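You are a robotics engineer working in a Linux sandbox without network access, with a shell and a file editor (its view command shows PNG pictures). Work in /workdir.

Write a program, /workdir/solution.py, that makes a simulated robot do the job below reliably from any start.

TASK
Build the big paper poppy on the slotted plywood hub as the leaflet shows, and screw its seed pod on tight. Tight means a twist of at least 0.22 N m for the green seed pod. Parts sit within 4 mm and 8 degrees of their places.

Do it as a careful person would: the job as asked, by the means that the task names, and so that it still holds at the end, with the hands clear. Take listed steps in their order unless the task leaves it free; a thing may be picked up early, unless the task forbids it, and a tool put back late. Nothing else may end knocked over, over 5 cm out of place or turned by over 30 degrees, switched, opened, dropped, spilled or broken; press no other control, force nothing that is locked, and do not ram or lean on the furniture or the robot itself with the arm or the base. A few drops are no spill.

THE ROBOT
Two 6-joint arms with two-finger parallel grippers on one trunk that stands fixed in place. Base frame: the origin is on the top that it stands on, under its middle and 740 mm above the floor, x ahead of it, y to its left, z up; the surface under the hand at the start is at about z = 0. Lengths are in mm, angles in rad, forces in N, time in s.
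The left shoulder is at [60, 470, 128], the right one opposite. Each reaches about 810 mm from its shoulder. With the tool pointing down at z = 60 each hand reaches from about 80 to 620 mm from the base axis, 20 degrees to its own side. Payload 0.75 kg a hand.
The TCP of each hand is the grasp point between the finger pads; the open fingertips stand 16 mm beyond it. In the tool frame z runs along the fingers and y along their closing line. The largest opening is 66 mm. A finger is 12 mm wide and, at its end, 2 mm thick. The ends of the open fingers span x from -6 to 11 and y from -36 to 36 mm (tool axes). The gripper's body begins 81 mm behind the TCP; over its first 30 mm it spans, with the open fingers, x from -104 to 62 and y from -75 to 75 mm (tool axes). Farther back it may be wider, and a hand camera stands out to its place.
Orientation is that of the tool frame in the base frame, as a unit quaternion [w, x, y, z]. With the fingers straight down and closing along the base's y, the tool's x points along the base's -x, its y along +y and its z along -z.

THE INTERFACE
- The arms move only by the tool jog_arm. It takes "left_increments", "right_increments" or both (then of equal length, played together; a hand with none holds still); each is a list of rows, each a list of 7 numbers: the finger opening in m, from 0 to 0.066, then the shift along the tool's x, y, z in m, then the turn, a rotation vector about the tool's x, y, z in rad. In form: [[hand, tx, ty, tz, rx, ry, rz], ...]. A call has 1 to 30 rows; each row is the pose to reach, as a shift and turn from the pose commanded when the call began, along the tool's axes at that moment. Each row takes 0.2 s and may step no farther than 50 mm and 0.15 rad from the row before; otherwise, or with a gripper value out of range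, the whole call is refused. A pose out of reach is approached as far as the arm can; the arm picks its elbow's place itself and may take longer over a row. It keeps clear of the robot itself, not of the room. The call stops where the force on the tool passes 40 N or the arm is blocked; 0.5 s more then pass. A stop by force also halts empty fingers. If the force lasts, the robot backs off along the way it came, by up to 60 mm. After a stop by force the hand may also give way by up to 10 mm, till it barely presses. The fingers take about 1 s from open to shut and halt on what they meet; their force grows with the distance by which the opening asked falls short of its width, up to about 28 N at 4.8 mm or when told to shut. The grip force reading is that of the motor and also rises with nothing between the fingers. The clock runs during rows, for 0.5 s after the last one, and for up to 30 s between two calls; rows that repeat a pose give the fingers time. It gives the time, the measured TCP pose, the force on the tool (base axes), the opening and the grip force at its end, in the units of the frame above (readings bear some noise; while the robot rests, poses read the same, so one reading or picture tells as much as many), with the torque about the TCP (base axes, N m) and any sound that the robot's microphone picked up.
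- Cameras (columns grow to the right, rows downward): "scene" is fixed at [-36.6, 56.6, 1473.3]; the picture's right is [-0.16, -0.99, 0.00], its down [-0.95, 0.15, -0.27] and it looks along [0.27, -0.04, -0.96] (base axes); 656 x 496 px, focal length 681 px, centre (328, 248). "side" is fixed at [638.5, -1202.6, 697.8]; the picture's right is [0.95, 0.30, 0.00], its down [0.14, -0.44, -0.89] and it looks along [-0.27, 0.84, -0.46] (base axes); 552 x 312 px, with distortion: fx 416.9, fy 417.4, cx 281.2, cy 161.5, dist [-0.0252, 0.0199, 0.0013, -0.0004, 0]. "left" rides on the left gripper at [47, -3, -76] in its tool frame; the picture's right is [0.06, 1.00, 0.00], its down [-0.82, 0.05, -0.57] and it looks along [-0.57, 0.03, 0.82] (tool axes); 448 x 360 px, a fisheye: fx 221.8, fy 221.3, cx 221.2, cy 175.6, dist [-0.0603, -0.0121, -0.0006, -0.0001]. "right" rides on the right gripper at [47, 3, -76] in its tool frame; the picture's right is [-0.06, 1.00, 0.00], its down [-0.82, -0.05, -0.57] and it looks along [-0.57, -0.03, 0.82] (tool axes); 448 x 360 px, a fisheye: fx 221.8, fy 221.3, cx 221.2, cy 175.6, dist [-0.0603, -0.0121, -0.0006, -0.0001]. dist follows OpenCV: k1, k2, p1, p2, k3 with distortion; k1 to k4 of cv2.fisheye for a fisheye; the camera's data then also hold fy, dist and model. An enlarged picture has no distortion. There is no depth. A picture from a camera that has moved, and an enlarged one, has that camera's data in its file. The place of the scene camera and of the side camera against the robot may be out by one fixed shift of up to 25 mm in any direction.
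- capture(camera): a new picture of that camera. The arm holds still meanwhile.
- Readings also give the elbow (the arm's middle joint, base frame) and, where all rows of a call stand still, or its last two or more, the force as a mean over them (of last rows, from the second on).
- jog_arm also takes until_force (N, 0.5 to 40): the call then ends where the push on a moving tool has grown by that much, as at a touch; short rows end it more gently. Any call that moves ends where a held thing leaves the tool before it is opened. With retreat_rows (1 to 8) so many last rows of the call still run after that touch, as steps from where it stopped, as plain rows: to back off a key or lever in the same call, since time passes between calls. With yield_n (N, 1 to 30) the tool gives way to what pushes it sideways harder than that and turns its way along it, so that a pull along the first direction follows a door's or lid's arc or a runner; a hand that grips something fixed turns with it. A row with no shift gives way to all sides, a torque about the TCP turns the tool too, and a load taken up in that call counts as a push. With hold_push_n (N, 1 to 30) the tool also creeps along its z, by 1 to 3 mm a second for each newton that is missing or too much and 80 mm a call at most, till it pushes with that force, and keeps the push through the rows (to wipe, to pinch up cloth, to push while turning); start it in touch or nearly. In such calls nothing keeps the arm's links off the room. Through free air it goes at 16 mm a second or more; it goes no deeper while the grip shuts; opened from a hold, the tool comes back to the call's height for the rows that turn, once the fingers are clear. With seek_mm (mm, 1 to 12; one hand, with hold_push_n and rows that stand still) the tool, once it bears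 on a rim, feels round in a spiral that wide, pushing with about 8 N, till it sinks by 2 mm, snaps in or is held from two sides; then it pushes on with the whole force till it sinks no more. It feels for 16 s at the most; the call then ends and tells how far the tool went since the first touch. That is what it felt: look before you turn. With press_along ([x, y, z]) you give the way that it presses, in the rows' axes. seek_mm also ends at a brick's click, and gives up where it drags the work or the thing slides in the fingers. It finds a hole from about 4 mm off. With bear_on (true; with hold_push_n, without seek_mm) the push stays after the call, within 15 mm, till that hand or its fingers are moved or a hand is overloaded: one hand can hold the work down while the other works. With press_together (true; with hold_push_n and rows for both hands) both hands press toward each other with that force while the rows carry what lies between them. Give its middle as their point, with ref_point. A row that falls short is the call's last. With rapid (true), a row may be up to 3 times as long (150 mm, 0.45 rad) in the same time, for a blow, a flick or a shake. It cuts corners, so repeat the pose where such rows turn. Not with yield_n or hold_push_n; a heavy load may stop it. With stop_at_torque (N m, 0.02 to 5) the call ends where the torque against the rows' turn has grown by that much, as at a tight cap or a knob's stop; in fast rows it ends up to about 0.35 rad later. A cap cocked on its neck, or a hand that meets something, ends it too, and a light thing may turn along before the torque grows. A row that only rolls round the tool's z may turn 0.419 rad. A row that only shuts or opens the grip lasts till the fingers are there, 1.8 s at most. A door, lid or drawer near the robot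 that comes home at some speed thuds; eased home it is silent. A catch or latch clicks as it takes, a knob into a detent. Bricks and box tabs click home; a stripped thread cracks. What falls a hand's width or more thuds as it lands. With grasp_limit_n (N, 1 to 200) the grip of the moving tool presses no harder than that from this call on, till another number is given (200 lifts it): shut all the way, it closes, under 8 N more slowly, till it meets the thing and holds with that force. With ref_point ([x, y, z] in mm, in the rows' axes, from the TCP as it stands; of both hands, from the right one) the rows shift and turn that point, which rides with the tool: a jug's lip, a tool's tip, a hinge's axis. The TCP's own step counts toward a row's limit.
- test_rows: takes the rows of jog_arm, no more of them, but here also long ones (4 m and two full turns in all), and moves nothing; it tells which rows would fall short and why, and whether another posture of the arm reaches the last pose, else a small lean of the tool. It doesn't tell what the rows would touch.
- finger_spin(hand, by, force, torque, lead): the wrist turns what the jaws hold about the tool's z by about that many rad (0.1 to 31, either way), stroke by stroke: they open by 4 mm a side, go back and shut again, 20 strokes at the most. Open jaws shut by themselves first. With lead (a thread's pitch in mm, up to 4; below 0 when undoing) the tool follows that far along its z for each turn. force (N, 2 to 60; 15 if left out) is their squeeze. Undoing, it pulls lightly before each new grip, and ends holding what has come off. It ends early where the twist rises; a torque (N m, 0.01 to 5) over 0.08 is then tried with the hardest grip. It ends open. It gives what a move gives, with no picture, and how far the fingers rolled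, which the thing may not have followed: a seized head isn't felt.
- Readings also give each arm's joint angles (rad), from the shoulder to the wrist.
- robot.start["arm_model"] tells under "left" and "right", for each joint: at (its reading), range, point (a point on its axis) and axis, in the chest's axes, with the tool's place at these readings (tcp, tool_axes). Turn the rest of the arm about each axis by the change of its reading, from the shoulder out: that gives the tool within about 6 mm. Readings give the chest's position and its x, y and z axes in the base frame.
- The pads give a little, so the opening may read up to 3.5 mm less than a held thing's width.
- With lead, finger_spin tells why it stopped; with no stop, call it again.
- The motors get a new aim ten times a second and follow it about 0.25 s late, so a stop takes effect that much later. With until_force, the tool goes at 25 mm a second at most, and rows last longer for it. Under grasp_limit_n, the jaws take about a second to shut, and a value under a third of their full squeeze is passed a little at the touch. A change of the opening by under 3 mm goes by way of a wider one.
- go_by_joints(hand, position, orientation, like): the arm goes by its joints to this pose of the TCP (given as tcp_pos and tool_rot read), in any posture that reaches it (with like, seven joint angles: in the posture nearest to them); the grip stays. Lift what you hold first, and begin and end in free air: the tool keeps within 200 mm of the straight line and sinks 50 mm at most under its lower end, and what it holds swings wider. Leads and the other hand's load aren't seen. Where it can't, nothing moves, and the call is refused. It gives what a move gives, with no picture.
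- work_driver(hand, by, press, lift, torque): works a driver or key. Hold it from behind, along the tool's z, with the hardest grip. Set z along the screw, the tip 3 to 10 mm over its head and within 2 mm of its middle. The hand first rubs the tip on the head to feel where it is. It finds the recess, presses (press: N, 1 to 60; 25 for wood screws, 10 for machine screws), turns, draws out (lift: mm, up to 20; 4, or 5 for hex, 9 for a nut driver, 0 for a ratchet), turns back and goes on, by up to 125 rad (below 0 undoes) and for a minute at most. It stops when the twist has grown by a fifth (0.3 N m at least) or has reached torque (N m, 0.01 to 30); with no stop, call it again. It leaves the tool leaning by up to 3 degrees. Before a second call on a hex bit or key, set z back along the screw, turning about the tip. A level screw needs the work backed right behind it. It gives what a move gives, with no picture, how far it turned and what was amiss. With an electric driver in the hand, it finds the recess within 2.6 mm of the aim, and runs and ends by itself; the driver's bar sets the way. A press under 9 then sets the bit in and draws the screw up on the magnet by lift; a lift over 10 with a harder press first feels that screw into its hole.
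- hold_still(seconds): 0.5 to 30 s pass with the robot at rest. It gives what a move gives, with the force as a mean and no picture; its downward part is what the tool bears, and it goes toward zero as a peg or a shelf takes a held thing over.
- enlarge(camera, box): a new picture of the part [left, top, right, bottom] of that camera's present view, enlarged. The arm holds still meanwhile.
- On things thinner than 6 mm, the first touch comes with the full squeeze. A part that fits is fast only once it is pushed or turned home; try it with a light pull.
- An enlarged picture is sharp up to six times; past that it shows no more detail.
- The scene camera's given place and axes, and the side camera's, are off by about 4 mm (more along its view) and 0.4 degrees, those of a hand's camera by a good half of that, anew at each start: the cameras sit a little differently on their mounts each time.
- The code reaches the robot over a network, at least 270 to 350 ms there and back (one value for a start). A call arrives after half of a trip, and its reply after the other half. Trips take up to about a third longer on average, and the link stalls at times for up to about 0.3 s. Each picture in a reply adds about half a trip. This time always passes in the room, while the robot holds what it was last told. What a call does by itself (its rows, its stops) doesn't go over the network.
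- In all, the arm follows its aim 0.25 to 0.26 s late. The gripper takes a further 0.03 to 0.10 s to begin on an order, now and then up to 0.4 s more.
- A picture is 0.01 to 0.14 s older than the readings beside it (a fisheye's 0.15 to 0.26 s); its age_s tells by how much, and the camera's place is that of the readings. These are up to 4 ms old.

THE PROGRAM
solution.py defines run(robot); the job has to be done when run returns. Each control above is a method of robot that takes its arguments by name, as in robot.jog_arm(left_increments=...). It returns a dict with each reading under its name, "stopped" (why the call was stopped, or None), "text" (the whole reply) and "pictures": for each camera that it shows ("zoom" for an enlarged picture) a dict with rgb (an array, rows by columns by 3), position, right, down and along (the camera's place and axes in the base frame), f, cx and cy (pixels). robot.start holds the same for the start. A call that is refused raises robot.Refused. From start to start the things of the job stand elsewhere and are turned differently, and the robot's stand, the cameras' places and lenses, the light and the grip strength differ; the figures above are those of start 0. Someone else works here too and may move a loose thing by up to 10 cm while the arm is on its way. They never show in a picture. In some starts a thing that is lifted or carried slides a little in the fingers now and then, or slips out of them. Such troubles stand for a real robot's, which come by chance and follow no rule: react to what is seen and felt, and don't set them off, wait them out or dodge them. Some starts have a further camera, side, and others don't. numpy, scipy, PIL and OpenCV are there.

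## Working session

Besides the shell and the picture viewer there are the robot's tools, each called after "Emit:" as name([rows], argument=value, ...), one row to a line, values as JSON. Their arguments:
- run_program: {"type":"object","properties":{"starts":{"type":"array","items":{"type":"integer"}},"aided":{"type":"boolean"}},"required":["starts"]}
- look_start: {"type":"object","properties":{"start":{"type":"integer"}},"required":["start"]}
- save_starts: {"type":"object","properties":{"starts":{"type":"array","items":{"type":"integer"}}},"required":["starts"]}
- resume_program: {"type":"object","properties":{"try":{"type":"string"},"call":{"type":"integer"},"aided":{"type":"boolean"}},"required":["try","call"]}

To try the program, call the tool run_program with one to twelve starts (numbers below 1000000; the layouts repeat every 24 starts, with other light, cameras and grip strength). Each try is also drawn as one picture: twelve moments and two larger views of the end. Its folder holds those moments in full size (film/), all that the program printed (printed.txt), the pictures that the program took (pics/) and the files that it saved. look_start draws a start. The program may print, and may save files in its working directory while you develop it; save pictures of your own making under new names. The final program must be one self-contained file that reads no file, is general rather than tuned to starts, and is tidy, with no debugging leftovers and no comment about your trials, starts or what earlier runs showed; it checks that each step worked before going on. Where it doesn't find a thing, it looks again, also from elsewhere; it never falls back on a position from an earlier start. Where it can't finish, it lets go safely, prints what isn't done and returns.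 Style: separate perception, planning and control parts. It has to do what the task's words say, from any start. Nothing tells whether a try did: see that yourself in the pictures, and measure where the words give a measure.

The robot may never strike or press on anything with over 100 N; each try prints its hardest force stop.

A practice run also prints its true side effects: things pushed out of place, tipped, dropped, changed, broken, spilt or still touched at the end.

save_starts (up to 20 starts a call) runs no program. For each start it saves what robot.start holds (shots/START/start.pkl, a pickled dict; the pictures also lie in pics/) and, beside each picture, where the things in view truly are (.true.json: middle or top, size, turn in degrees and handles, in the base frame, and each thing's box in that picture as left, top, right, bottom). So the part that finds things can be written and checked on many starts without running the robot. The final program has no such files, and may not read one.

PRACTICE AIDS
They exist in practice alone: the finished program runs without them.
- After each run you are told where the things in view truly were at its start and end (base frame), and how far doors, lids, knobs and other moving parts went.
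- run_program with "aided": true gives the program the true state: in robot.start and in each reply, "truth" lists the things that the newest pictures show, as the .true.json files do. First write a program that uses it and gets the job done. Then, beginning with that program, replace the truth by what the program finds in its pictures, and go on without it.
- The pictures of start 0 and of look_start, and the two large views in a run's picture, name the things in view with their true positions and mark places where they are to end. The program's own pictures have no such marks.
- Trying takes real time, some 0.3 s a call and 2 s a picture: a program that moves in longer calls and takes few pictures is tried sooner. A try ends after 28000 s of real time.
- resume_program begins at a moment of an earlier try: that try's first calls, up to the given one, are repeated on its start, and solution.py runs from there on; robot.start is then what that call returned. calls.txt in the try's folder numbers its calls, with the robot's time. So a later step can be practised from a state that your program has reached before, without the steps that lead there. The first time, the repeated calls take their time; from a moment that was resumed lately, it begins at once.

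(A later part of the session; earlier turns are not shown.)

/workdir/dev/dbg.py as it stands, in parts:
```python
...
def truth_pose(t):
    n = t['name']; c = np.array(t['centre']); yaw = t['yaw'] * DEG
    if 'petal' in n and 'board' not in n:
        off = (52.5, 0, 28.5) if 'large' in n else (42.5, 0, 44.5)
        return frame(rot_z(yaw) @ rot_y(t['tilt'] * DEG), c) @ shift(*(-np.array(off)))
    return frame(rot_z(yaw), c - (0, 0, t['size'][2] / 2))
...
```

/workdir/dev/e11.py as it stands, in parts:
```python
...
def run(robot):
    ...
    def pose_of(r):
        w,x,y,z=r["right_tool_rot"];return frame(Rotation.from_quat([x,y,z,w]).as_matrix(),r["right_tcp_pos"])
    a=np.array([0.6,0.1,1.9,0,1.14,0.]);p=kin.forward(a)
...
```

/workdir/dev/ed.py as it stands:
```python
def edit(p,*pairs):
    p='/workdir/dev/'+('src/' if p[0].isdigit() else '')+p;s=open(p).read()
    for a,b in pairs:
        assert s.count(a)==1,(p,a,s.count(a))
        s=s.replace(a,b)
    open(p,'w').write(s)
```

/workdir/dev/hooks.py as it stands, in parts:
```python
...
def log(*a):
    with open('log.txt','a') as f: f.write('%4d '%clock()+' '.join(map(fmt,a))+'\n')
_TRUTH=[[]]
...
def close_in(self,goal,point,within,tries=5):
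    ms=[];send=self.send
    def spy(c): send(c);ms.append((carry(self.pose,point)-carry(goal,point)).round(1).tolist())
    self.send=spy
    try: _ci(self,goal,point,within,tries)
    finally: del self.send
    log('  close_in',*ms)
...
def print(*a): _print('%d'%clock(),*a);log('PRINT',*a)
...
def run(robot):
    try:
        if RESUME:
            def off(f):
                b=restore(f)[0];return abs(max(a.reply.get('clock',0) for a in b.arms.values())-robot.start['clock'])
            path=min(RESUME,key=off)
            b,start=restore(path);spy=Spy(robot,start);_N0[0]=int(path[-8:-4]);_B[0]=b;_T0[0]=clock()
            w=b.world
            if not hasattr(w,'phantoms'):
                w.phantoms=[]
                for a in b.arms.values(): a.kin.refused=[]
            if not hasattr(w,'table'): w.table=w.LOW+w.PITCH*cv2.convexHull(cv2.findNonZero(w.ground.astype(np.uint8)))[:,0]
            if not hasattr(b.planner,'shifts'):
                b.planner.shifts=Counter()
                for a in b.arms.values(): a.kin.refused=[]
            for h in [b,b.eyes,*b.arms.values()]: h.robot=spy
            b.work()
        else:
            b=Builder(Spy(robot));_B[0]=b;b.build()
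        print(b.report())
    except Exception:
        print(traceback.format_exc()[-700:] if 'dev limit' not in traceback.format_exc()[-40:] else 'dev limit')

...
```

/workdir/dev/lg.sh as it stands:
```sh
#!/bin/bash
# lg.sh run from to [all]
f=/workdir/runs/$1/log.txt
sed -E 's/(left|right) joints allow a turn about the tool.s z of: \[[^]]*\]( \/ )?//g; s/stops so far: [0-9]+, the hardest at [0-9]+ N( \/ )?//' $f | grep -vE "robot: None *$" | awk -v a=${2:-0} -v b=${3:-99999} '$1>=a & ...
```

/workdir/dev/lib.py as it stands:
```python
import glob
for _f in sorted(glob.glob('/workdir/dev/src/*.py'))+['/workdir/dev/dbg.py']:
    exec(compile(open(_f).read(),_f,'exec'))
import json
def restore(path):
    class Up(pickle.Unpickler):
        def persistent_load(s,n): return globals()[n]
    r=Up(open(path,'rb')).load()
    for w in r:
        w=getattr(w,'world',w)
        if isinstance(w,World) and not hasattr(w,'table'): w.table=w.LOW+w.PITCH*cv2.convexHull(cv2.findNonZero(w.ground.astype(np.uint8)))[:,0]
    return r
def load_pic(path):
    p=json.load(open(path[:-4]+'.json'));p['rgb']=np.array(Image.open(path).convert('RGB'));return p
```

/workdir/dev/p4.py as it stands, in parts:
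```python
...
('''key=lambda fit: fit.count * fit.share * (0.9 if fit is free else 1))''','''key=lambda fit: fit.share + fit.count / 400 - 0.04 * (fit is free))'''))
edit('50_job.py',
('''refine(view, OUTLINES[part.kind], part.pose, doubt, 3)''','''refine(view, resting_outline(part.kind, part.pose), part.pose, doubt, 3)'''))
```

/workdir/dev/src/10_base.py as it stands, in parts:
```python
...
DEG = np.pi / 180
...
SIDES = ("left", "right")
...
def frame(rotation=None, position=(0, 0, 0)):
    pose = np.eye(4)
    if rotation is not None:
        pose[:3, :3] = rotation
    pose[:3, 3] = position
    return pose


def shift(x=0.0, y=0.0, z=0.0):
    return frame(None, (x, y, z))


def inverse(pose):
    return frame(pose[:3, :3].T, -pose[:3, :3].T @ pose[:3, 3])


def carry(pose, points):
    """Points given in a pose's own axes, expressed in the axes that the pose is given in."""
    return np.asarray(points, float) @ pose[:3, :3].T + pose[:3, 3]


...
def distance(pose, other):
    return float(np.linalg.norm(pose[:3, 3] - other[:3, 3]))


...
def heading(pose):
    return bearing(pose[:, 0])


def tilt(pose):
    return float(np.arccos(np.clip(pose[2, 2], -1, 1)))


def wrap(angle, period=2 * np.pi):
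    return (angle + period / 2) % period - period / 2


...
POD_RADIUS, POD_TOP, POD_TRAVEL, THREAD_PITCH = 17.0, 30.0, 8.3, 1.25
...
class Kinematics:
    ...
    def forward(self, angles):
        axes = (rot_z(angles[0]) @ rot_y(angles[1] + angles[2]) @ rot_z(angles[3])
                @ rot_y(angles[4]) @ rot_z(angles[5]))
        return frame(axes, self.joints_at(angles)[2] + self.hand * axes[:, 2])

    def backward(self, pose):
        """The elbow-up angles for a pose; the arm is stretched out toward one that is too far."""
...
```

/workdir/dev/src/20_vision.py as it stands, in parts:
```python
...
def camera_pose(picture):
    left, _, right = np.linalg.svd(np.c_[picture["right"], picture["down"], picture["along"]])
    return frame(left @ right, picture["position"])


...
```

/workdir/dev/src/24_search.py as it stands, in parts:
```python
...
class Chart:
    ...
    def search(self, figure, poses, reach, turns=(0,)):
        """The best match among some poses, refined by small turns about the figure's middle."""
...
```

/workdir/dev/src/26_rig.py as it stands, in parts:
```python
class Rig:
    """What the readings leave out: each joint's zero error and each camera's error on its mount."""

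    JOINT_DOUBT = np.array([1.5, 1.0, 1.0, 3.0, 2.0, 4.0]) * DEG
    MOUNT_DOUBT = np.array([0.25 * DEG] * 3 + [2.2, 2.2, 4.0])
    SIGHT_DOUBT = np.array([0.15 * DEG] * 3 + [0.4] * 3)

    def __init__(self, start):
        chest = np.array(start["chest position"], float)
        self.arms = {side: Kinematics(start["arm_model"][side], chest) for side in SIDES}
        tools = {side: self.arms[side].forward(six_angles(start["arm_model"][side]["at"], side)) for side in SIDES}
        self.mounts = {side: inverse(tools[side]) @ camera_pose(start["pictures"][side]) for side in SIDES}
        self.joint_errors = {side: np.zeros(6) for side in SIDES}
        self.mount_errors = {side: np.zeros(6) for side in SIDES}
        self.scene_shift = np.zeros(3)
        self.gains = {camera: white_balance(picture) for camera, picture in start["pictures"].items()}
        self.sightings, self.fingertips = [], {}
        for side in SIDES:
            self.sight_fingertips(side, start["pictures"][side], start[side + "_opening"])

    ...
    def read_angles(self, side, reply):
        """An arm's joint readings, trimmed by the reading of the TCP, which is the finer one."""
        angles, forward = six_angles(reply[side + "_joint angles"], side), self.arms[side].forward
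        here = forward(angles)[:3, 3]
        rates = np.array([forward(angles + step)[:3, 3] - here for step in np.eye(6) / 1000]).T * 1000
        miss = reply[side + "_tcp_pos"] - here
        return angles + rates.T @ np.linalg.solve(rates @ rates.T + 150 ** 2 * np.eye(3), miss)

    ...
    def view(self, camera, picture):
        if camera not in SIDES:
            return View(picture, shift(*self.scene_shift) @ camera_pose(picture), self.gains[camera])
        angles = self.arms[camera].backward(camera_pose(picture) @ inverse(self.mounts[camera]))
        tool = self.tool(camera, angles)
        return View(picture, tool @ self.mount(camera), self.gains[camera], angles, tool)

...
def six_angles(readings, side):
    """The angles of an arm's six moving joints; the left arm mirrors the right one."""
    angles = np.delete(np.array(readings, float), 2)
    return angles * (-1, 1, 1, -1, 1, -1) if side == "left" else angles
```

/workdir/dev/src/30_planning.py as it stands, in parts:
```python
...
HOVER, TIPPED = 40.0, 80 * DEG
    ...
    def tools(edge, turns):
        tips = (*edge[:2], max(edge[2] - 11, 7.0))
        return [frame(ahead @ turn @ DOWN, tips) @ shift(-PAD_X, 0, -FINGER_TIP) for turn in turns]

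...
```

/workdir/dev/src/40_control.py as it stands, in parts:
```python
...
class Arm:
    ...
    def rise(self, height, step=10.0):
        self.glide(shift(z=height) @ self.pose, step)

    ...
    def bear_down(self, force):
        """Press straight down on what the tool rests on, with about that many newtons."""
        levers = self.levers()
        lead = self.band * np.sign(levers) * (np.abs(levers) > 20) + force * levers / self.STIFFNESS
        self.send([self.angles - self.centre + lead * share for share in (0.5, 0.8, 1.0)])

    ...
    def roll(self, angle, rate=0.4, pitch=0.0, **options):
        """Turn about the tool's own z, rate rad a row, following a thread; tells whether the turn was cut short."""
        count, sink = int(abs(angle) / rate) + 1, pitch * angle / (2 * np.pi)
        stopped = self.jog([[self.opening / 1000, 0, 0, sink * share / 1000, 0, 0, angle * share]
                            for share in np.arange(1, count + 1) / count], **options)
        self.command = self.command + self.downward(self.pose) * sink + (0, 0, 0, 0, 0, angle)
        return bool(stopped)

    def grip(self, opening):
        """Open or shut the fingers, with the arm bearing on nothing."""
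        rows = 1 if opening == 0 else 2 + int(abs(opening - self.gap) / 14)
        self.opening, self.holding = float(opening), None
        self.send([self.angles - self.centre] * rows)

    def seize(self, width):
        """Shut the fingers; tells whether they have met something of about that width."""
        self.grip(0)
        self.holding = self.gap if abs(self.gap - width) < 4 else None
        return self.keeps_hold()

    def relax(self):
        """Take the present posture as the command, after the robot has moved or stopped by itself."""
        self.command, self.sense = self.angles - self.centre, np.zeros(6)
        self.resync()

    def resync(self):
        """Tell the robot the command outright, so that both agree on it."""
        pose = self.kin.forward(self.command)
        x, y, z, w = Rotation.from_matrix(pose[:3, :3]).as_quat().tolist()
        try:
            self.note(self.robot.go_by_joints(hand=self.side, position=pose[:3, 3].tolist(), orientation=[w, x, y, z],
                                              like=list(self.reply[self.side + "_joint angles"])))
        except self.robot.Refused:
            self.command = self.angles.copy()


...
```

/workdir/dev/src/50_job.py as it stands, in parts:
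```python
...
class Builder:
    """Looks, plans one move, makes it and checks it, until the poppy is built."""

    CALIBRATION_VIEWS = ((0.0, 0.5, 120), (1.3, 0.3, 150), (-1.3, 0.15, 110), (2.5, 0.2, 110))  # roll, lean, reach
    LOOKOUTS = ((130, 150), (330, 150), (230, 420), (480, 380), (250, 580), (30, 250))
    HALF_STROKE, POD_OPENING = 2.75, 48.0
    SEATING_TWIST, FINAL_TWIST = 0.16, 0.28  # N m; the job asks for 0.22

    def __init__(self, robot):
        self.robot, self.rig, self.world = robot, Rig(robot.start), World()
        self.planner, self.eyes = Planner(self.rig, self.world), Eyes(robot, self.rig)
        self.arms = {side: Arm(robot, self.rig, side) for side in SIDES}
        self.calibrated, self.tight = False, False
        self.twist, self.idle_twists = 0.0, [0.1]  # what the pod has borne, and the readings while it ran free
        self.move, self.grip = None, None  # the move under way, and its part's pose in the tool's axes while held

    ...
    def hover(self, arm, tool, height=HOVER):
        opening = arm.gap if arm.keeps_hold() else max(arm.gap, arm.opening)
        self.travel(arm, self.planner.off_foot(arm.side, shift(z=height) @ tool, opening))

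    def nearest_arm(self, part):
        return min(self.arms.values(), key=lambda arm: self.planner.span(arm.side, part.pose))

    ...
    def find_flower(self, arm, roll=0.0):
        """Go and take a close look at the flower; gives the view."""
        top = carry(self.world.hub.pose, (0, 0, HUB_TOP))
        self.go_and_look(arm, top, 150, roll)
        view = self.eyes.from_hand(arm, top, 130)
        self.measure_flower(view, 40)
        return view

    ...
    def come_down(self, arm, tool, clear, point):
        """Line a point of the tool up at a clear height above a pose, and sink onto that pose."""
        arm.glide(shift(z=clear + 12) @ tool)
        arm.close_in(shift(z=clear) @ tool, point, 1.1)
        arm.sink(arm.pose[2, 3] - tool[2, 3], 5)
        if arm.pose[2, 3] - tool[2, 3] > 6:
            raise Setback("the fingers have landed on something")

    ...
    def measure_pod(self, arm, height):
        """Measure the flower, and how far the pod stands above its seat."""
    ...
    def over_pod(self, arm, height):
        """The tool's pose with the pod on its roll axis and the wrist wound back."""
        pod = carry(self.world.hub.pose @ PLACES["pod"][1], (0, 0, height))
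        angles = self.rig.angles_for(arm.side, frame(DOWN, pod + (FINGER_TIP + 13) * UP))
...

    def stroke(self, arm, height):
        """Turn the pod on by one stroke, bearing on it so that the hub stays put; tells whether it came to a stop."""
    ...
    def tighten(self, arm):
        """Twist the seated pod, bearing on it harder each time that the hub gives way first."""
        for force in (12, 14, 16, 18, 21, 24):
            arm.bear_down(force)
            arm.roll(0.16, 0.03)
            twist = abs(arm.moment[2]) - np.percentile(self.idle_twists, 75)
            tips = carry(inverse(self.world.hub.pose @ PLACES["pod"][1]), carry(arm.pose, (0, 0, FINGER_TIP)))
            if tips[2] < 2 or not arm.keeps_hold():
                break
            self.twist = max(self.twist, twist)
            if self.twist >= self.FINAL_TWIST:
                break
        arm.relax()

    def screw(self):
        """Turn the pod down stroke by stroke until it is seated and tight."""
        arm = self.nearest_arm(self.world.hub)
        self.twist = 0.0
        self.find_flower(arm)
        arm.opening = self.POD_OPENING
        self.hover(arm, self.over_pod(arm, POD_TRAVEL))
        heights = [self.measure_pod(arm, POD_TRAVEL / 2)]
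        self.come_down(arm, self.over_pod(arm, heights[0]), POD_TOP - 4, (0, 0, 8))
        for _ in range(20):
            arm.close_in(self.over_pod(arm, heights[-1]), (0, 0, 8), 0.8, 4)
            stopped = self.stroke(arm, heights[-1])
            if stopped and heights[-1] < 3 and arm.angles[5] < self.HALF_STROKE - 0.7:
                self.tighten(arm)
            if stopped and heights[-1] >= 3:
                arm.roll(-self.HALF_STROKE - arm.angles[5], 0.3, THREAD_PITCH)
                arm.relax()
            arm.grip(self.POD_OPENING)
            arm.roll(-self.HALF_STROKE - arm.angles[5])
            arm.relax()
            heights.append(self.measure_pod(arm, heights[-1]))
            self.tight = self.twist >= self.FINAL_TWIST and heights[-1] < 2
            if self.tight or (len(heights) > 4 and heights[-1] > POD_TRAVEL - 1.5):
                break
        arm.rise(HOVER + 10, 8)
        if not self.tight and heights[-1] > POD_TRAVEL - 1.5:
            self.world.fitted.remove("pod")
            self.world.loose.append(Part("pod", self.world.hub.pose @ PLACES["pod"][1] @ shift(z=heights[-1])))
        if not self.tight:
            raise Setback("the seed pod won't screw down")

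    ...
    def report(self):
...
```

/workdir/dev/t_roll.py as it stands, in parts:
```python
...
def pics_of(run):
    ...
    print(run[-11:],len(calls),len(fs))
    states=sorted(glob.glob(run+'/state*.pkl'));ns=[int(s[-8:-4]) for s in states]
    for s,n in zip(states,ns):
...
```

```bash
cd /workdir/dev; cat > t_mount.py <<'E'
from lib import *
from t_roll import pics_of
for run in sorted(glob.glob('/workdir/runs/044_start*')):
    calls,fs=pics_of(run);out=[]
    rows={s:[] for s in SIDES}
    for s in sorted(glob.glob(run+'/state*.pkl')):
        n=int(s[-8:-4]);b,start=restore(s)
        if n not in calls: continue
        p=json.load(open(fs[calls.index(n)][:-4]+'.json'));cam=camera_pose(p)
        side=min(SIDES,key=lambda x:np.linalg.norm(np.array(b.arms[x].reply[x+'_tcp_pos'])-cam[:3,3]));r=b.arms[side].reply
        w,x,y,z=r[side+'_tool_rot'];T=frame(Rotation.from_quat([x,y,z,w]).as_matrix(),r[side+'_tcp_pos'])
        if distance(T,cam)>120: continue
        F=b.rig.arms[side].forward(six_angles(r[side+'_joint angles'],side))
        rows[side].append((T,cam,F))
    for side in SIDES:
        if len(rows[side])<3: continue
        A=np.vstack([np.c_[T[:3,:3],np.eye(3)[:,:2]] for T,c,F in rows[side]]);y=np.concatenate([c[:3,3]-T[:3,3] for T,c,F in rows[side]])
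        x=np.linalg.lstsq(A,y,rcond=None)[0]
        print(run[-7:],side[0],len(rows[side]),'tool',x[:3].round(1),'world',x[3:].round(1),'res %.2f'%np.std(A@x-y),'mount',b.rig.mounts[side][:3,3].round(1),'FK-TCP',np.mean([F[:3,3]-T[:3,3] for T,c,F in rows[side]],0).round(1),np.std([F[:3,3]-T[:3,3] for T,c,F in rows[side]],0).round(1))
E
python3 t_mount.py 2>&1 | tail -26
```

```text
start72 l 5 tool [ 47.2  -2.7 -75.5] world [0.1 0.4] res 0.33 mount [ 46.6  -2.3 -74.6] FK-TCP [-0.1  0.  -0.1] [0.2 0.2 0.5]
start72 r 5 tool [ 46.9   2.9 -76.2] world [ 1. -0.] res 0.13 mount [ 46.    2.5 -75.7] FK-TCP [-0.  -0.   0.1] [0.4 0.3 0.3]
start73 l 6 tool [ 47.   -3.  -75.1] world [0.3 0.3] res 0.56 mount [ 46.6  -2.7 -74.4] FK-TCP [-0.1  0.1 -0.2] [0.3 0.2 0.2]
start73 r 4 tool [ 46.9   2.9 -76.2] world [ 1.1 -0.1] res 0.10 mount [ 46.1   2.7 -75.7] FK-TCP [-0.2  0.1  0. ] [0.2 0.1 0.5]
start74 l 7 tool [ 47.   -2.7 -75.3] world [ 0.1 -0.5] res 0.37 mount [ 46.8  -3.2 -74.4] FK-TCP [-0.1 -0.1 -0.4] [0.4 0.1 0.2]
start74 r 3 tool [ 47.    2.9 -76.1] world [-0.9 -0.2] res 0.10 mount [ 48.1   2.6 -75.8] FK-TCP [ 0.2 -0.1  0.1] [0.4 0.  0.3]
start76 l 5 tool [ 47.1  -2.8 -75.2] world [-0.3  0.1] res 0.13 mount [ 46.9  -2.9 -74.6] FK-TCP [-0.4 -0.1 -0. ] [0.3 0.3 0.4]
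start76 r 5 tool [ 47.1   2.8 -76.2] world [0.  0.6] res 0.18 mount [ 46.9   3.4 -75.7] FK-TCP [-0.3 -0.  -0.1] [0.3 0.2 0.3]
start77 l 5 tool [ 47.   -2.9 -75.2] world [-0.1  0.3] res 0.11 mount [ 47.2  -2.6 -74.7] FK-TCP [0.1 0.  0.1] [0.3 0.1 0.2]
start77 r 5 tool [ 47.    2.9 -76.2] world [0.6 0.3] res 0.11 mount [ 46.2   3.2 -75.6] FK-TCP [ 0.  -0.  -0.1] [0.2 0.2 0.2]
start78 l 6 tool [ 47.1  -2.8 -74.9] world [-0.4 -0.1] res 0.24 mount [ 47.3  -3.  -74.3] FK-TCP [-0.   0.1 -0.2] [0.3 0.2 0.2]
start78 r 4 tool [ 46.6   2.8 -76.7] world [-0.4  1. ] res 0.30 mount [ 47.    3.5 -75.8] FK-TCP [-0.1  0.3  0.1] [0.2 0.3 0.4]
start80 l 5 tool [ 47.4  -2.8 -74.6] world [0.3 0.2] res 0.16 mount [ 46.8  -2.5 -74.2] FK-TCP [ 0.   0.  -0.1] [0.2 0.2 0.3]
start80 r 5 tool [ 46.9   2.9 -76.7] world [ 1.  -0.4] res 0.49 mount [ 46.2   2.5 -75.9] FK-TCP [ 0.3 -0.1 -0. ] [0.4 0.1 0.5]
start81 r 10 tool [ 46.8   2.9 -76.2] world [0.1 0.9] res 0.25 mount [ 47.    3.7 -75.8] FK-TCP [ 0.2 -0.1 -0. ] [0.2 0.2 0.3]
start83 l 4 tool [ 47.1  -2.9 -75.2] world [-0.2  0.1] res 0.16 mount [ 47.4  -2.6 -74.7] FK-TCP [ 0.3 -0.2 -0.2] [0.3 0.3 0.3]
start83 r 6 tool [ 47.    2.7 -76.3] world [0.7 0.5] res 0.25 mount [ 46.8   3.5 -75.7] FK-TCP [ 0.2 -0.1 -0.1] [0.3 0.3 0.3]
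start84 l 6 tool [ 47.1  -2.8 -75.5] world [0.1 0.1] res 0.27 mount [ 46.9  -2.7 -74.6] FK-TCP [-0.   0.2  0.1] [0.2 0.2 0.4]
start84 r 4 tool [ 47.    2.9 -76.4] world [0.6 0. ] res 0.35 mount [ 46.3   2.8 -75.8] FK-TCP [ 0.2 -0.  -0.2] [0.2 0.1 0.4]
start85 l 5 tool [ 46.8  -2.9 -75.5] world [0.3 0.4] res 0.87 mount [ 46.8  -2.6 -74.2] FK-TCP [0.3 0.1 0.1] [0.1 0.3 0.5]
start85 r 5 tool [ 47.    2.9 -76.3] world [ 1.  -0.1] res 0.24 mount [ 45.9   2.6 -75.7] FK-TCP [0.  0.1 0.2] [0.2 0.2 0.2]
start89 l 7 tool [ 47.1  -2.9 -75.3] world [-0.4  0.1] res 0.31 mount [ 47.3  -2.7 -74.4] FK-TCP [ 0.2 -0.1  0.3] [0.2 0.3 0.2]
start89 r 3 tool [ 46.9   2.8 -76. ] world [-0.   0.9] res 0.15 mount [ 47.    3.6 -75.5] FK-TCP [-0.3  0.1 -0.5] [0.2 0.2 0.3]
```

```bash
cd /workdir/runs; for d in 03[1-7]_* 040* 044*; do g=$(grep " gap " $d/log.txt 2>/dev/null | awk '{print $NF}' | sort -n | awk '{a[NR]=$1} END{if(NR)print a[int((NR+1)/2)]}'); echo -n "${d#*start}:$g "; done; echo; cd /workdir/dev; ./lg.sh 044_start77 1060 1190 | grep "roll\|pod height\|bear" | cut -c1-130 | tail -32; ./lg.sh 044_start89 900 1100 | grep "roll\|pod height\|bear" | cut -c1-130 | tail -14
```

```text
11:28.90 13:32.90 14:29.90 16:31.90 17:24.00 9:24.10 16:22.60 16:24.30 16:23.90 16:31.90 14:21.50 14:29.70 15:33.10 16:32.00 18:22.90 19:30.00 20:33.00 21:33.00 22:28.00 23:30.90 3:33.00 31:33.00 34:33.00 48:25.00 49:33.10 50:26.10 52:25.00 53:33.00 54:32.80 72:32.90 73:28.10 74:33.00 76:33.00 77:20.10 78:33.10 80:30.90 81:33.00 83:33.10 84:29.00 85:33.00 89:29.80 
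1092   bear_down [248.5 -32.7  72.3] [-0.2 -0.3 20.6]
1094   roll 0.16 (0.03,) {} stopped False j6 -2.33 Mz 0.37 [ 1.5  0.9 12. ] z 66.54
1099   pod height 0.12 [249.5 -33.1 -1.0 | yaw -21.2 tilt 0.0] T[250.0 -33.0 50.0 | yaw 99.0 tilt 0.0]
1109   bear_down [248.3 -35.2  76.6] [-0.3  0.  14.7]
1110   roll 2.75 (0.1, 1.25) {'stop_at_torque': 0.16} stopped True j6 -2.68 Mz -0.17 [1.2 1.1 1.6] z 74.32
1113   bear_down [247.3 -36.4  74.3] [ 0.1 -0.7 16.9]
1115   roll 0.16 (0.03,) {} stopped False j6 -2.53 Mz 0.28 [ 0.5  0.9 14. ] z 71.75
1116   bear_down [247.4 -35.9  71.8] [ 0.3 -0.4 15.5]
1118   roll 0.16 (0.03,) {} stopped False j6 -2.38 Mz 0.16 [ 1.8  3.5 13.4] z 65.29
1123   pod height 0.18 [247.3 -37.6 -0.9 | yaw -16.9 tilt 0.0] T[248.0 -38.0 50.0 | yaw 103.0 tilt 0.0]
1131   bear_down [246.4 -37.8  77.5] [-0.7 -3.5 16.7]
1132   roll 2.75 (0.1, 1.25) {'stop_at_torque': 0.16} stopped True j6 -2.68 Mz -0.13 [-0.2  2.2  0.3] z 75.52
1135   bear_down [246.4 -38.   75.4] [ 1.2 -0.5 15.4]
1137   roll 0.16 (0.03,) {} stopped False j6 -2.53 Mz 0.28 [ 1.4  1.  12.9] z 73.05
1138   bear_down [245.9 -38.3  72.9] [-0.3 -1.  17.4]
1140   roll 0.16 (0.03,) {} stopped False j6 -2.39 Mz 0.37 [ 1.  -1.  11.3] z 67.10
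1141   bear_down [245.4 -39.3  67. ] [ 1.3  1.7 21.6]
1144   roll 0.16 (0.03,) {} stopped False j6 -2.24 Mz 0.28 [ 2.1  0.3 18. ] z 65.39
1149   pod height 0.27 [246.1 -30.8 -1.0 | yaw -14.1 tilt 0.0] T[247.0 -31.0 50.0 | yaw 99.0 tilt 0.0]
1161   bear_down [244.9 -31.6  78.6] [ 0.9 -1.5 15.5]
1162   roll 2.75 (0.1, 1.25) {'stop_at_torque': 0.16} stopped True j6 -2.66 Mz -0.19 [0.8 2.4 0.9] z 76.33
1164   bear_down [244.9 -31.7  76.2] [ 0.  -1.2 15.1]
1166   roll 0.16 (0.03,) {} stopped False j6 -2.51 Mz 0.35 [ 0.3 -0.3 12.7] z 73.74
1168   bear_down [244.4 -31.8  73.8] [-0.3 -1.9 16.6]
1170   roll 0.16 (0.03,) {} stopped False j6 -2.36 Mz 0.27 [ 1.6  3.7 13.5] z 70.63
1171   bear_down [243.8 -31.9  70.6] [ 0.3  0.4 19.8]
1173   roll 0.16 (0.03,) {} stopped False j6 -2.22 Mz 0.31 [ 1.8  3.6 15.8] z 65.35
1178   pod height 0.25 [243.3 -28.3 -1.2 | yaw -11.2 tilt 0.0] T[245.0 -27.0 50.0 | yaw 95.0 tilt 0.0]
1184   bear_down [242.4 -29.7  77.1] [-0.1 -1.8 14.8]
1185   roll 2.75 (0.1, 1.25) {'stop_at_torque': 0.16} stopped True j6 -2.68 Mz -0.13 [0.  2.  0.1] z 74.90
1188   bear_down [242.  -29.8  74.8] [ 0.3 -2.5 14.8]
1190   roll 0.16 (0.03,) {} stopped False j6 -2.54 Mz 0.36 [ 0.8  1.7 14.4] z 72.72
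 993   bear_down [353.3  18.5  81.1] [ 0.5 -2.2 15.8]
1000   roll 2.75 (0.1, 1.25) {'stop_at_torque': 0.16} stopped False j6 -0.01 Mz 0.11 [-1.9  1.5 14.1] z 80.21
1007   roll 2.75 (0.1, 1.25) {'stop_at_torque': 0.16} stopped False j6 2.74 Mz 0.08 [ 1.1 -1.  16.3] z 79.22
1015   pod height 1.04 [351.7 20.4 -0.3 | yaw 3.1 tilt 0.0] T[354.0 13.0 51.0 | yaw 21.0 tilt 0.0]
1021   bear_down [351.7  20.9  78.7] [ 1.2 -2.5 16. ]
1028   roll 2.75 (0.1, 1.25) {'stop_at_torque': 0.16} stopped False j6 -0.01 Mz 0.10 [-0.3 -2.  12.5] z 77.81
1035   roll 2.75 (0.1, 1.25) {'stop_at_torque': 0.16} stopped True j6 2.43 Mz -0.16 [0.9 1.1 0.7] z 77.50
1042   pod height -0.04 [351.1 21.4 -0.1 | yaw 3.9 tilt 0.0] T[353.0 15.0 50.0 | yaw 85.0 tilt 0.0]
1050   bear_down [351.6  21.1  78.8] [ 2.2 -3.5 16.6]
1051   roll 2.75 (0.1, 1.25) {'stop_at_torque': 0.16} stopped True j6 -2.72 Mz -0.14 [0.7 0.  0.9] z 78.79
1053   bear_down [351.3  21.8  78.2] [ 3.  -5.  16.6]
1055   roll 0.16 (0.03,) {} stopped False j6 -2.58 Mz 0.43 [ 1.1 -2.8 16.4] z 77.29
1059   roll -0.17 () {} stopped False j6 -2.74 Mz -0.07 [ 1.7 -3.2  0.1] z 77.95
1060   pod height 0.01 [350.2 22.8 -0.3 | yaw 6.8 tilt 0.0] T[352.0 16.0 50.0 | yaw 84.0 tilt 0.0]
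```

```bash
cd /workdir/dev; cat > t_twist.py <<'E'
import glob,re,numpy as np
for f in sorted(glob.glob('/workdir/runs/03[1-7]_*/log.txt')+glob.glob('/workdir/runs/04*/log.txt')):
    seq=[];mz=[];g=0
    for l in open(f):
        m=re.search(r'pod height (\S+) \[.*?yaw (\S+) tilt.*T\[\S+ \S+ (\S+) \| yaw (\S+)',l)
        if m: seq.append((float(m[1]),(float(m[2])-float(m[4])),max(mz,default=0),float(m[3])));mz=[]
        m=re.search(r'roll 0.16.*Mz (\S+)',l)
        if m: mz.append(float(m[1]))
        m=re.search(r'gap \S+ (\S+)',l)
        if m: g=float(m[1])
    if len(seq)<5: continue
    a0=seq[0][1]
    print(f[14:-8],'grip %.0f'%g,'z0',seq[0][3],' '.join('%.0f%s'%((a-a0)%360,'(%.2f)'%m if m else '') for h,a,m,z in seq[1:])[:170])
E
python3 t_twist.py
```

```text
031_start11 grip 29 z0 58.0 315 270 224 178 134 88 8 13(0.54)
031_start13 grip 32 z0 58.0 314 268 223 177 131 86 8 14(0.55)
031_start17 grip 24 z0 58.0 312 267 221 176 130 83 22 23(0.32) 24(0.42) 26(0.35) 32(0.24) 32(0.48) 37(0.34) 44(0.40) 43(0.46) 44(0.34) 43(0.38)
031_start9 grip 24 z0 58.0 313 267 222 176 131 86 7 11(0.39)
037_start15 grip 33 z0 58.0 314 268 224 178 132 86 9 12(0.45)
037_start16 grip 32 z0 58.0 313 267 222 177 132 87 8 15(0.55)
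037_start18 grip 23 z0 58.0 314 268 223 178 131 85 7 11(0.35) 14(0.35) 14(0.41)
037_start19 grip 30 z0 58.0 314 269 224 178 133 88 6 11(0.45)
037_start20 grip 33 z0 58.0 314 269 223 178 132 87 7 13(0.46)
037_start21 grip 33 z0 58.0 315 268 223 178 132 87 8 15(0.55)
037_start22 grip 28 z0 58.0 314 268 223 177 131 86 3 10(0.43) 12(0.37) 12(0.45)
037_start23 grip 31 z0 58.0 315 270 224 178 132 87 8 12(0.50)
037_start3 grip 33 z0 58.0 314 267 222 176 131 85 8 13(0.53)
037_start31 grip 33 z0 58.0 313 267 223 177 132 87 9 13(0.47)
037_start34 grip 33 z0 58.0 314 269 224 179 134 88 8 10(0.44)
044_start72 grip 33 z0 58.0 315 269 223 178 133 86 8 15(0.56)
044_start73 grip 28 z0 58.0 314 268 222 176 130 85 8 14(0.51)
044_start74 grip 33 z0 58.0 313 268 222 177 132 85 8 14(0.56)
044_start76 grip 33 z0 58.0 314 269 224 177 132 87 7 12(0.50)
044_start77 grip 20 z0 58.0 314 269 223 178 132 86 7 9(0.37) 9(0.28) 16(0.37) 23(0.35) 23(0.37) 28(0.38) 35(0.34) 35(0.37) 38(0.32) 38(0.36) 40(0.51) 39(0.45) 40(0.41) 40 39(0.40)
044_start78 grip 33 z0 58.0 314 269 224 178 133 88 8 15(0.59)
044_start80 grip 31 z0 58.0 315 269 224 179 133 87 8 13(0.53)
044_start81 grip 33 z0 58.0 315 269 224 177 132 87 8 14(0.53)
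044_start83 grip 33 z0 58.0 313 266 220 175 128 83 8 15(0.49)
044_start84 grip 29 z0 58.0 315 268 223 177 131 86 9 13(0.49)
044_start85 grip 34 z0 58.0 314 269 223 178 132 87 7 12(0.46)
044_start89 grip 30 z0 58.0 314 269 223 178 132 87 24 28(0.43)
```

```bash
cd /workdir/dev; grep -il crack /workdir/runs/04*/log.txt; cat > /tmp/e.py <<'E'
from ed import edit
edit('26_rig.py',
('''    SIGHT_DOUBT = np.array([0.15 * DEG] * 3 + [0.4] * 3)
''','''    SIGHT_DOUBT = np.array([0.15 * DEG] * 3 + [0.4] * 3)
    CAMERA_AT = {"left": (47, -3, -76), "right": (47, 3, -76)}  # in the tool's axes
'''),
('''        tools = {side: self.arms[side].forward(six_angles(start["arm_model"][side]["at"], side)) for side in SIDES}
        self.mounts = {side: inverse(tools[side]) @ camera_pose(start["pictures"][side]) for side in SIDES}
''','''        self.biases, self.mounts = {}, {}  # a bias takes a picture's given place to that of the tool's readings
        for side in SIDES:
            tool, camera = self.arms[side].forward(self.read_angles(side, start)), camera_pose(start["pictures"][side])
            self.biases[side] = shift(*carry(tool, self.CAMERA_AT[side]) - camera[:3, 3])
            self.mounts[side] = inverse(tool) @ self.biases[side] @ camera
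'''),
('''backward(camera_pose(picture) @ inverse(self.mounts[camera]))''','''backward(self.biases[camera] @ camera_pose(picture) @ inverse(self.mounts[camera]))'''))
edit('50_job.py',
('''    SEATING_TWIST, FINAL_TWIST = 0.16, 0.28  # N m; the job asks for 0.22
''','''    SEATING_TWIST, LEAST_TWIST, AMPLE_TWIST = 0.16, 0.25, 0.30  # N m; the job asks for 0.22
'''),
('''        """Twist the seated pod, bearing on it harder each time that the hub gives way first."""
''','''        """Twist the seated pod, bearing on it harder each time that the hub gives way first; gives what it bore."""
        borne = 0.0
'''),
('''            self.twist = max(self.twist, twist)
            if self.twist >= self.FINAL_TWIST:
                break
        arm.relax()
''','''            borne = max(borne, twist)
            if borne >= self.AMPLE_TWIST:
                break
        arm.relax()
        return borne
'''),
('''        """Turn the pod down stroke by stroke until it is seated and tight."""
        arm = self.nearest_arm(self.world.hub)
        self.twist = 0.0
''','''        """Turn the pod down stroke by stroke until it is seated; tighten it twice at least, as the stack settles."""
        arm, twists = self.nearest_arm(self.world.hub), []
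'''),
('''        for _ in range(20):
            arm.close_in(self.over_pod''','''        for _ in range(24):
            arm.close_in(self.over_pod'''),
('''                self.tighten(arm)
''','''                twists.append(self.tighten(arm))
'''),
('''            self.tight = self.twist >= self.FINAL_TWIST and heights[-1] < 2
            if self.tight or (len(heights) > 4 and heights[-1] > POD_TRAVEL - 1.5):
                break
        arm.rise(HOVER + 10, 8)
        if not self.tight and heights[-1] > POD_TRAVEL - 1.5:
''','''            idling = len(heights) > 4 and heights[-1] > POD_TRAVEL - 1.5
            if idling or len(twists) >= 10 or sum(twist >= self.AMPLE_TWIST for twist in twists) >= 2:
                break
        arm.rise(HOVER + 10, 8)
        self.twist = max(twists, default=0.0)
        self.tight = self.twist >= self.LEAST_TWIST and heights[-1] < 2
        if idling:
'''))
E
PYTHONPATH=.:$PYTHONPATH python3 /tmp/e.py; python3 wrap.py; grep -n "FINAL_TWIST" src/*.py hooks.py; grep -n "backward(self.biases" -A1 src/26_rig.py
python3 - <<'E'
s=open('/workdir/dev/hooks.py').read()
s=s.replace("            if not hasattr(w,'phantoms'):","            if not hasattr(b.rig,'biases'): b.rig.biases={x:np.eye(4) for x in SIDES}\n            if not hasattr(w,'phantoms'):")
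s=s.replace("        print(b.report())\n","        print(b.report())\n        if b.tight: preload(b)\n")
s+='''
def preload(b):
    arm=b.nearest_arm(b.world.hub);b.robot.hold_still(seconds=20)
    def ang():
        b.measure_pod(arm,0);t=[truth_pose(x) for x in _TRUTH[0] if 'pod' in x['name']][0]
        return np.degrees(heading(b.world.hub.pose)-heading(t))
    b.find_flower(arm);arm.opening=48.;b.hover(arm,b.over_pod(arm,POD_TRAVEL));b.measure_pod(arm,0)
    b.come_down(arm,b.over_pod(arm,0),POD_TOP-4,(0,0,8));arm.roll(1.3);arm.relax();a=[ang()];mz=[]
    arm.seize(32);arm.bear_down(12)
    for k in range(5): arm.roll(-0.06,0.03);mz.append(round(float(arm.moment[2]),2))
    arm.roll(-0.9,0.1);mz.append(round(float(arm.moment[2]),2));arm.relax();arm.grip(48);a.append(ang())
    arm.close_in(b.over_pod(arm,0),(0,0,8),0.8,4);b.stroke(arm,0);arm.grip(48);a.append(ang())
    print('PRELOAD undo',mz,'undone %.0f'%np.degrees(wrap((a[0]-a[1])*DEG)),'beyond seat stop %.1f'%np.degrees(wrap((a[0]-a[2])*DEG)))
    arm.rise(HOVER+10,8)
'''
open('/workdir/dev/hooks.py','w').write(s)
E
cat > /tmp/t.py <<'E'
from lib import *
for n in (0,3,7):
    st=pickle.load(open('/workdir/shots/%d/start.pkl'%n,'rb'));r=Rig(st)
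    print([(r.biases[s][:3,3].round(1),r.mounts[s][:3,3].round(1),r.mount_errors[s][3:].round(1),s in r.fingertips,distance(r.view(s,st['pictures'][s]).tool,shift(*st[s+'_tcp_pos']))) for s in SIDES])
E
PYTHONPATH=.:$PYTHONPATH python3 /tmp/t.py; ./build.sh dbg.py hooks.py
```

```text
58:        angles = self.arms[camera].backward(self.biases[camera] @ camera_pose(picture) @ inverse(self.mounts[camera]))
59-        tool = self.tool(camera, angles)
[(array([-0.2,  0.4,  1.7]), array([ 47.,  -3., -76.]), array([-0.8,  0.4, -1.3]), True, 0.02353477233865385), (array([0.7, 1. , 0.6]), array([ 47.,   3., -76.]), array([ 0.9, -0.1, -0.5]), True, 0.048578886410362704)]
[(array([-0.2, -0.4,  1.7]), array([ 47.,  -3., -76.]), array([-0.2,  3. , -0.1]), True, 0.08111907792598924), (array([-0.8,  0.8,  0.4]), array([ 47.,   3., -76.]), array([ 0.7,  0.5, -0.3]), True, 0.04529754785837612)]
[(array([ 0.3, -0.3,  1.6]), array([ 47.,  -3., -76.]), array([ 1.1,  1.2, -2.5]), True, 0.054485896682015755), (array([-0.3, -0.6,  0.2]), array([ 47.,   3., -76.]), array([ 2.5, -0. , -4.3]), True, 0.05239572330091148)]
2914 ../solution.py
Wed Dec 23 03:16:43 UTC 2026
```

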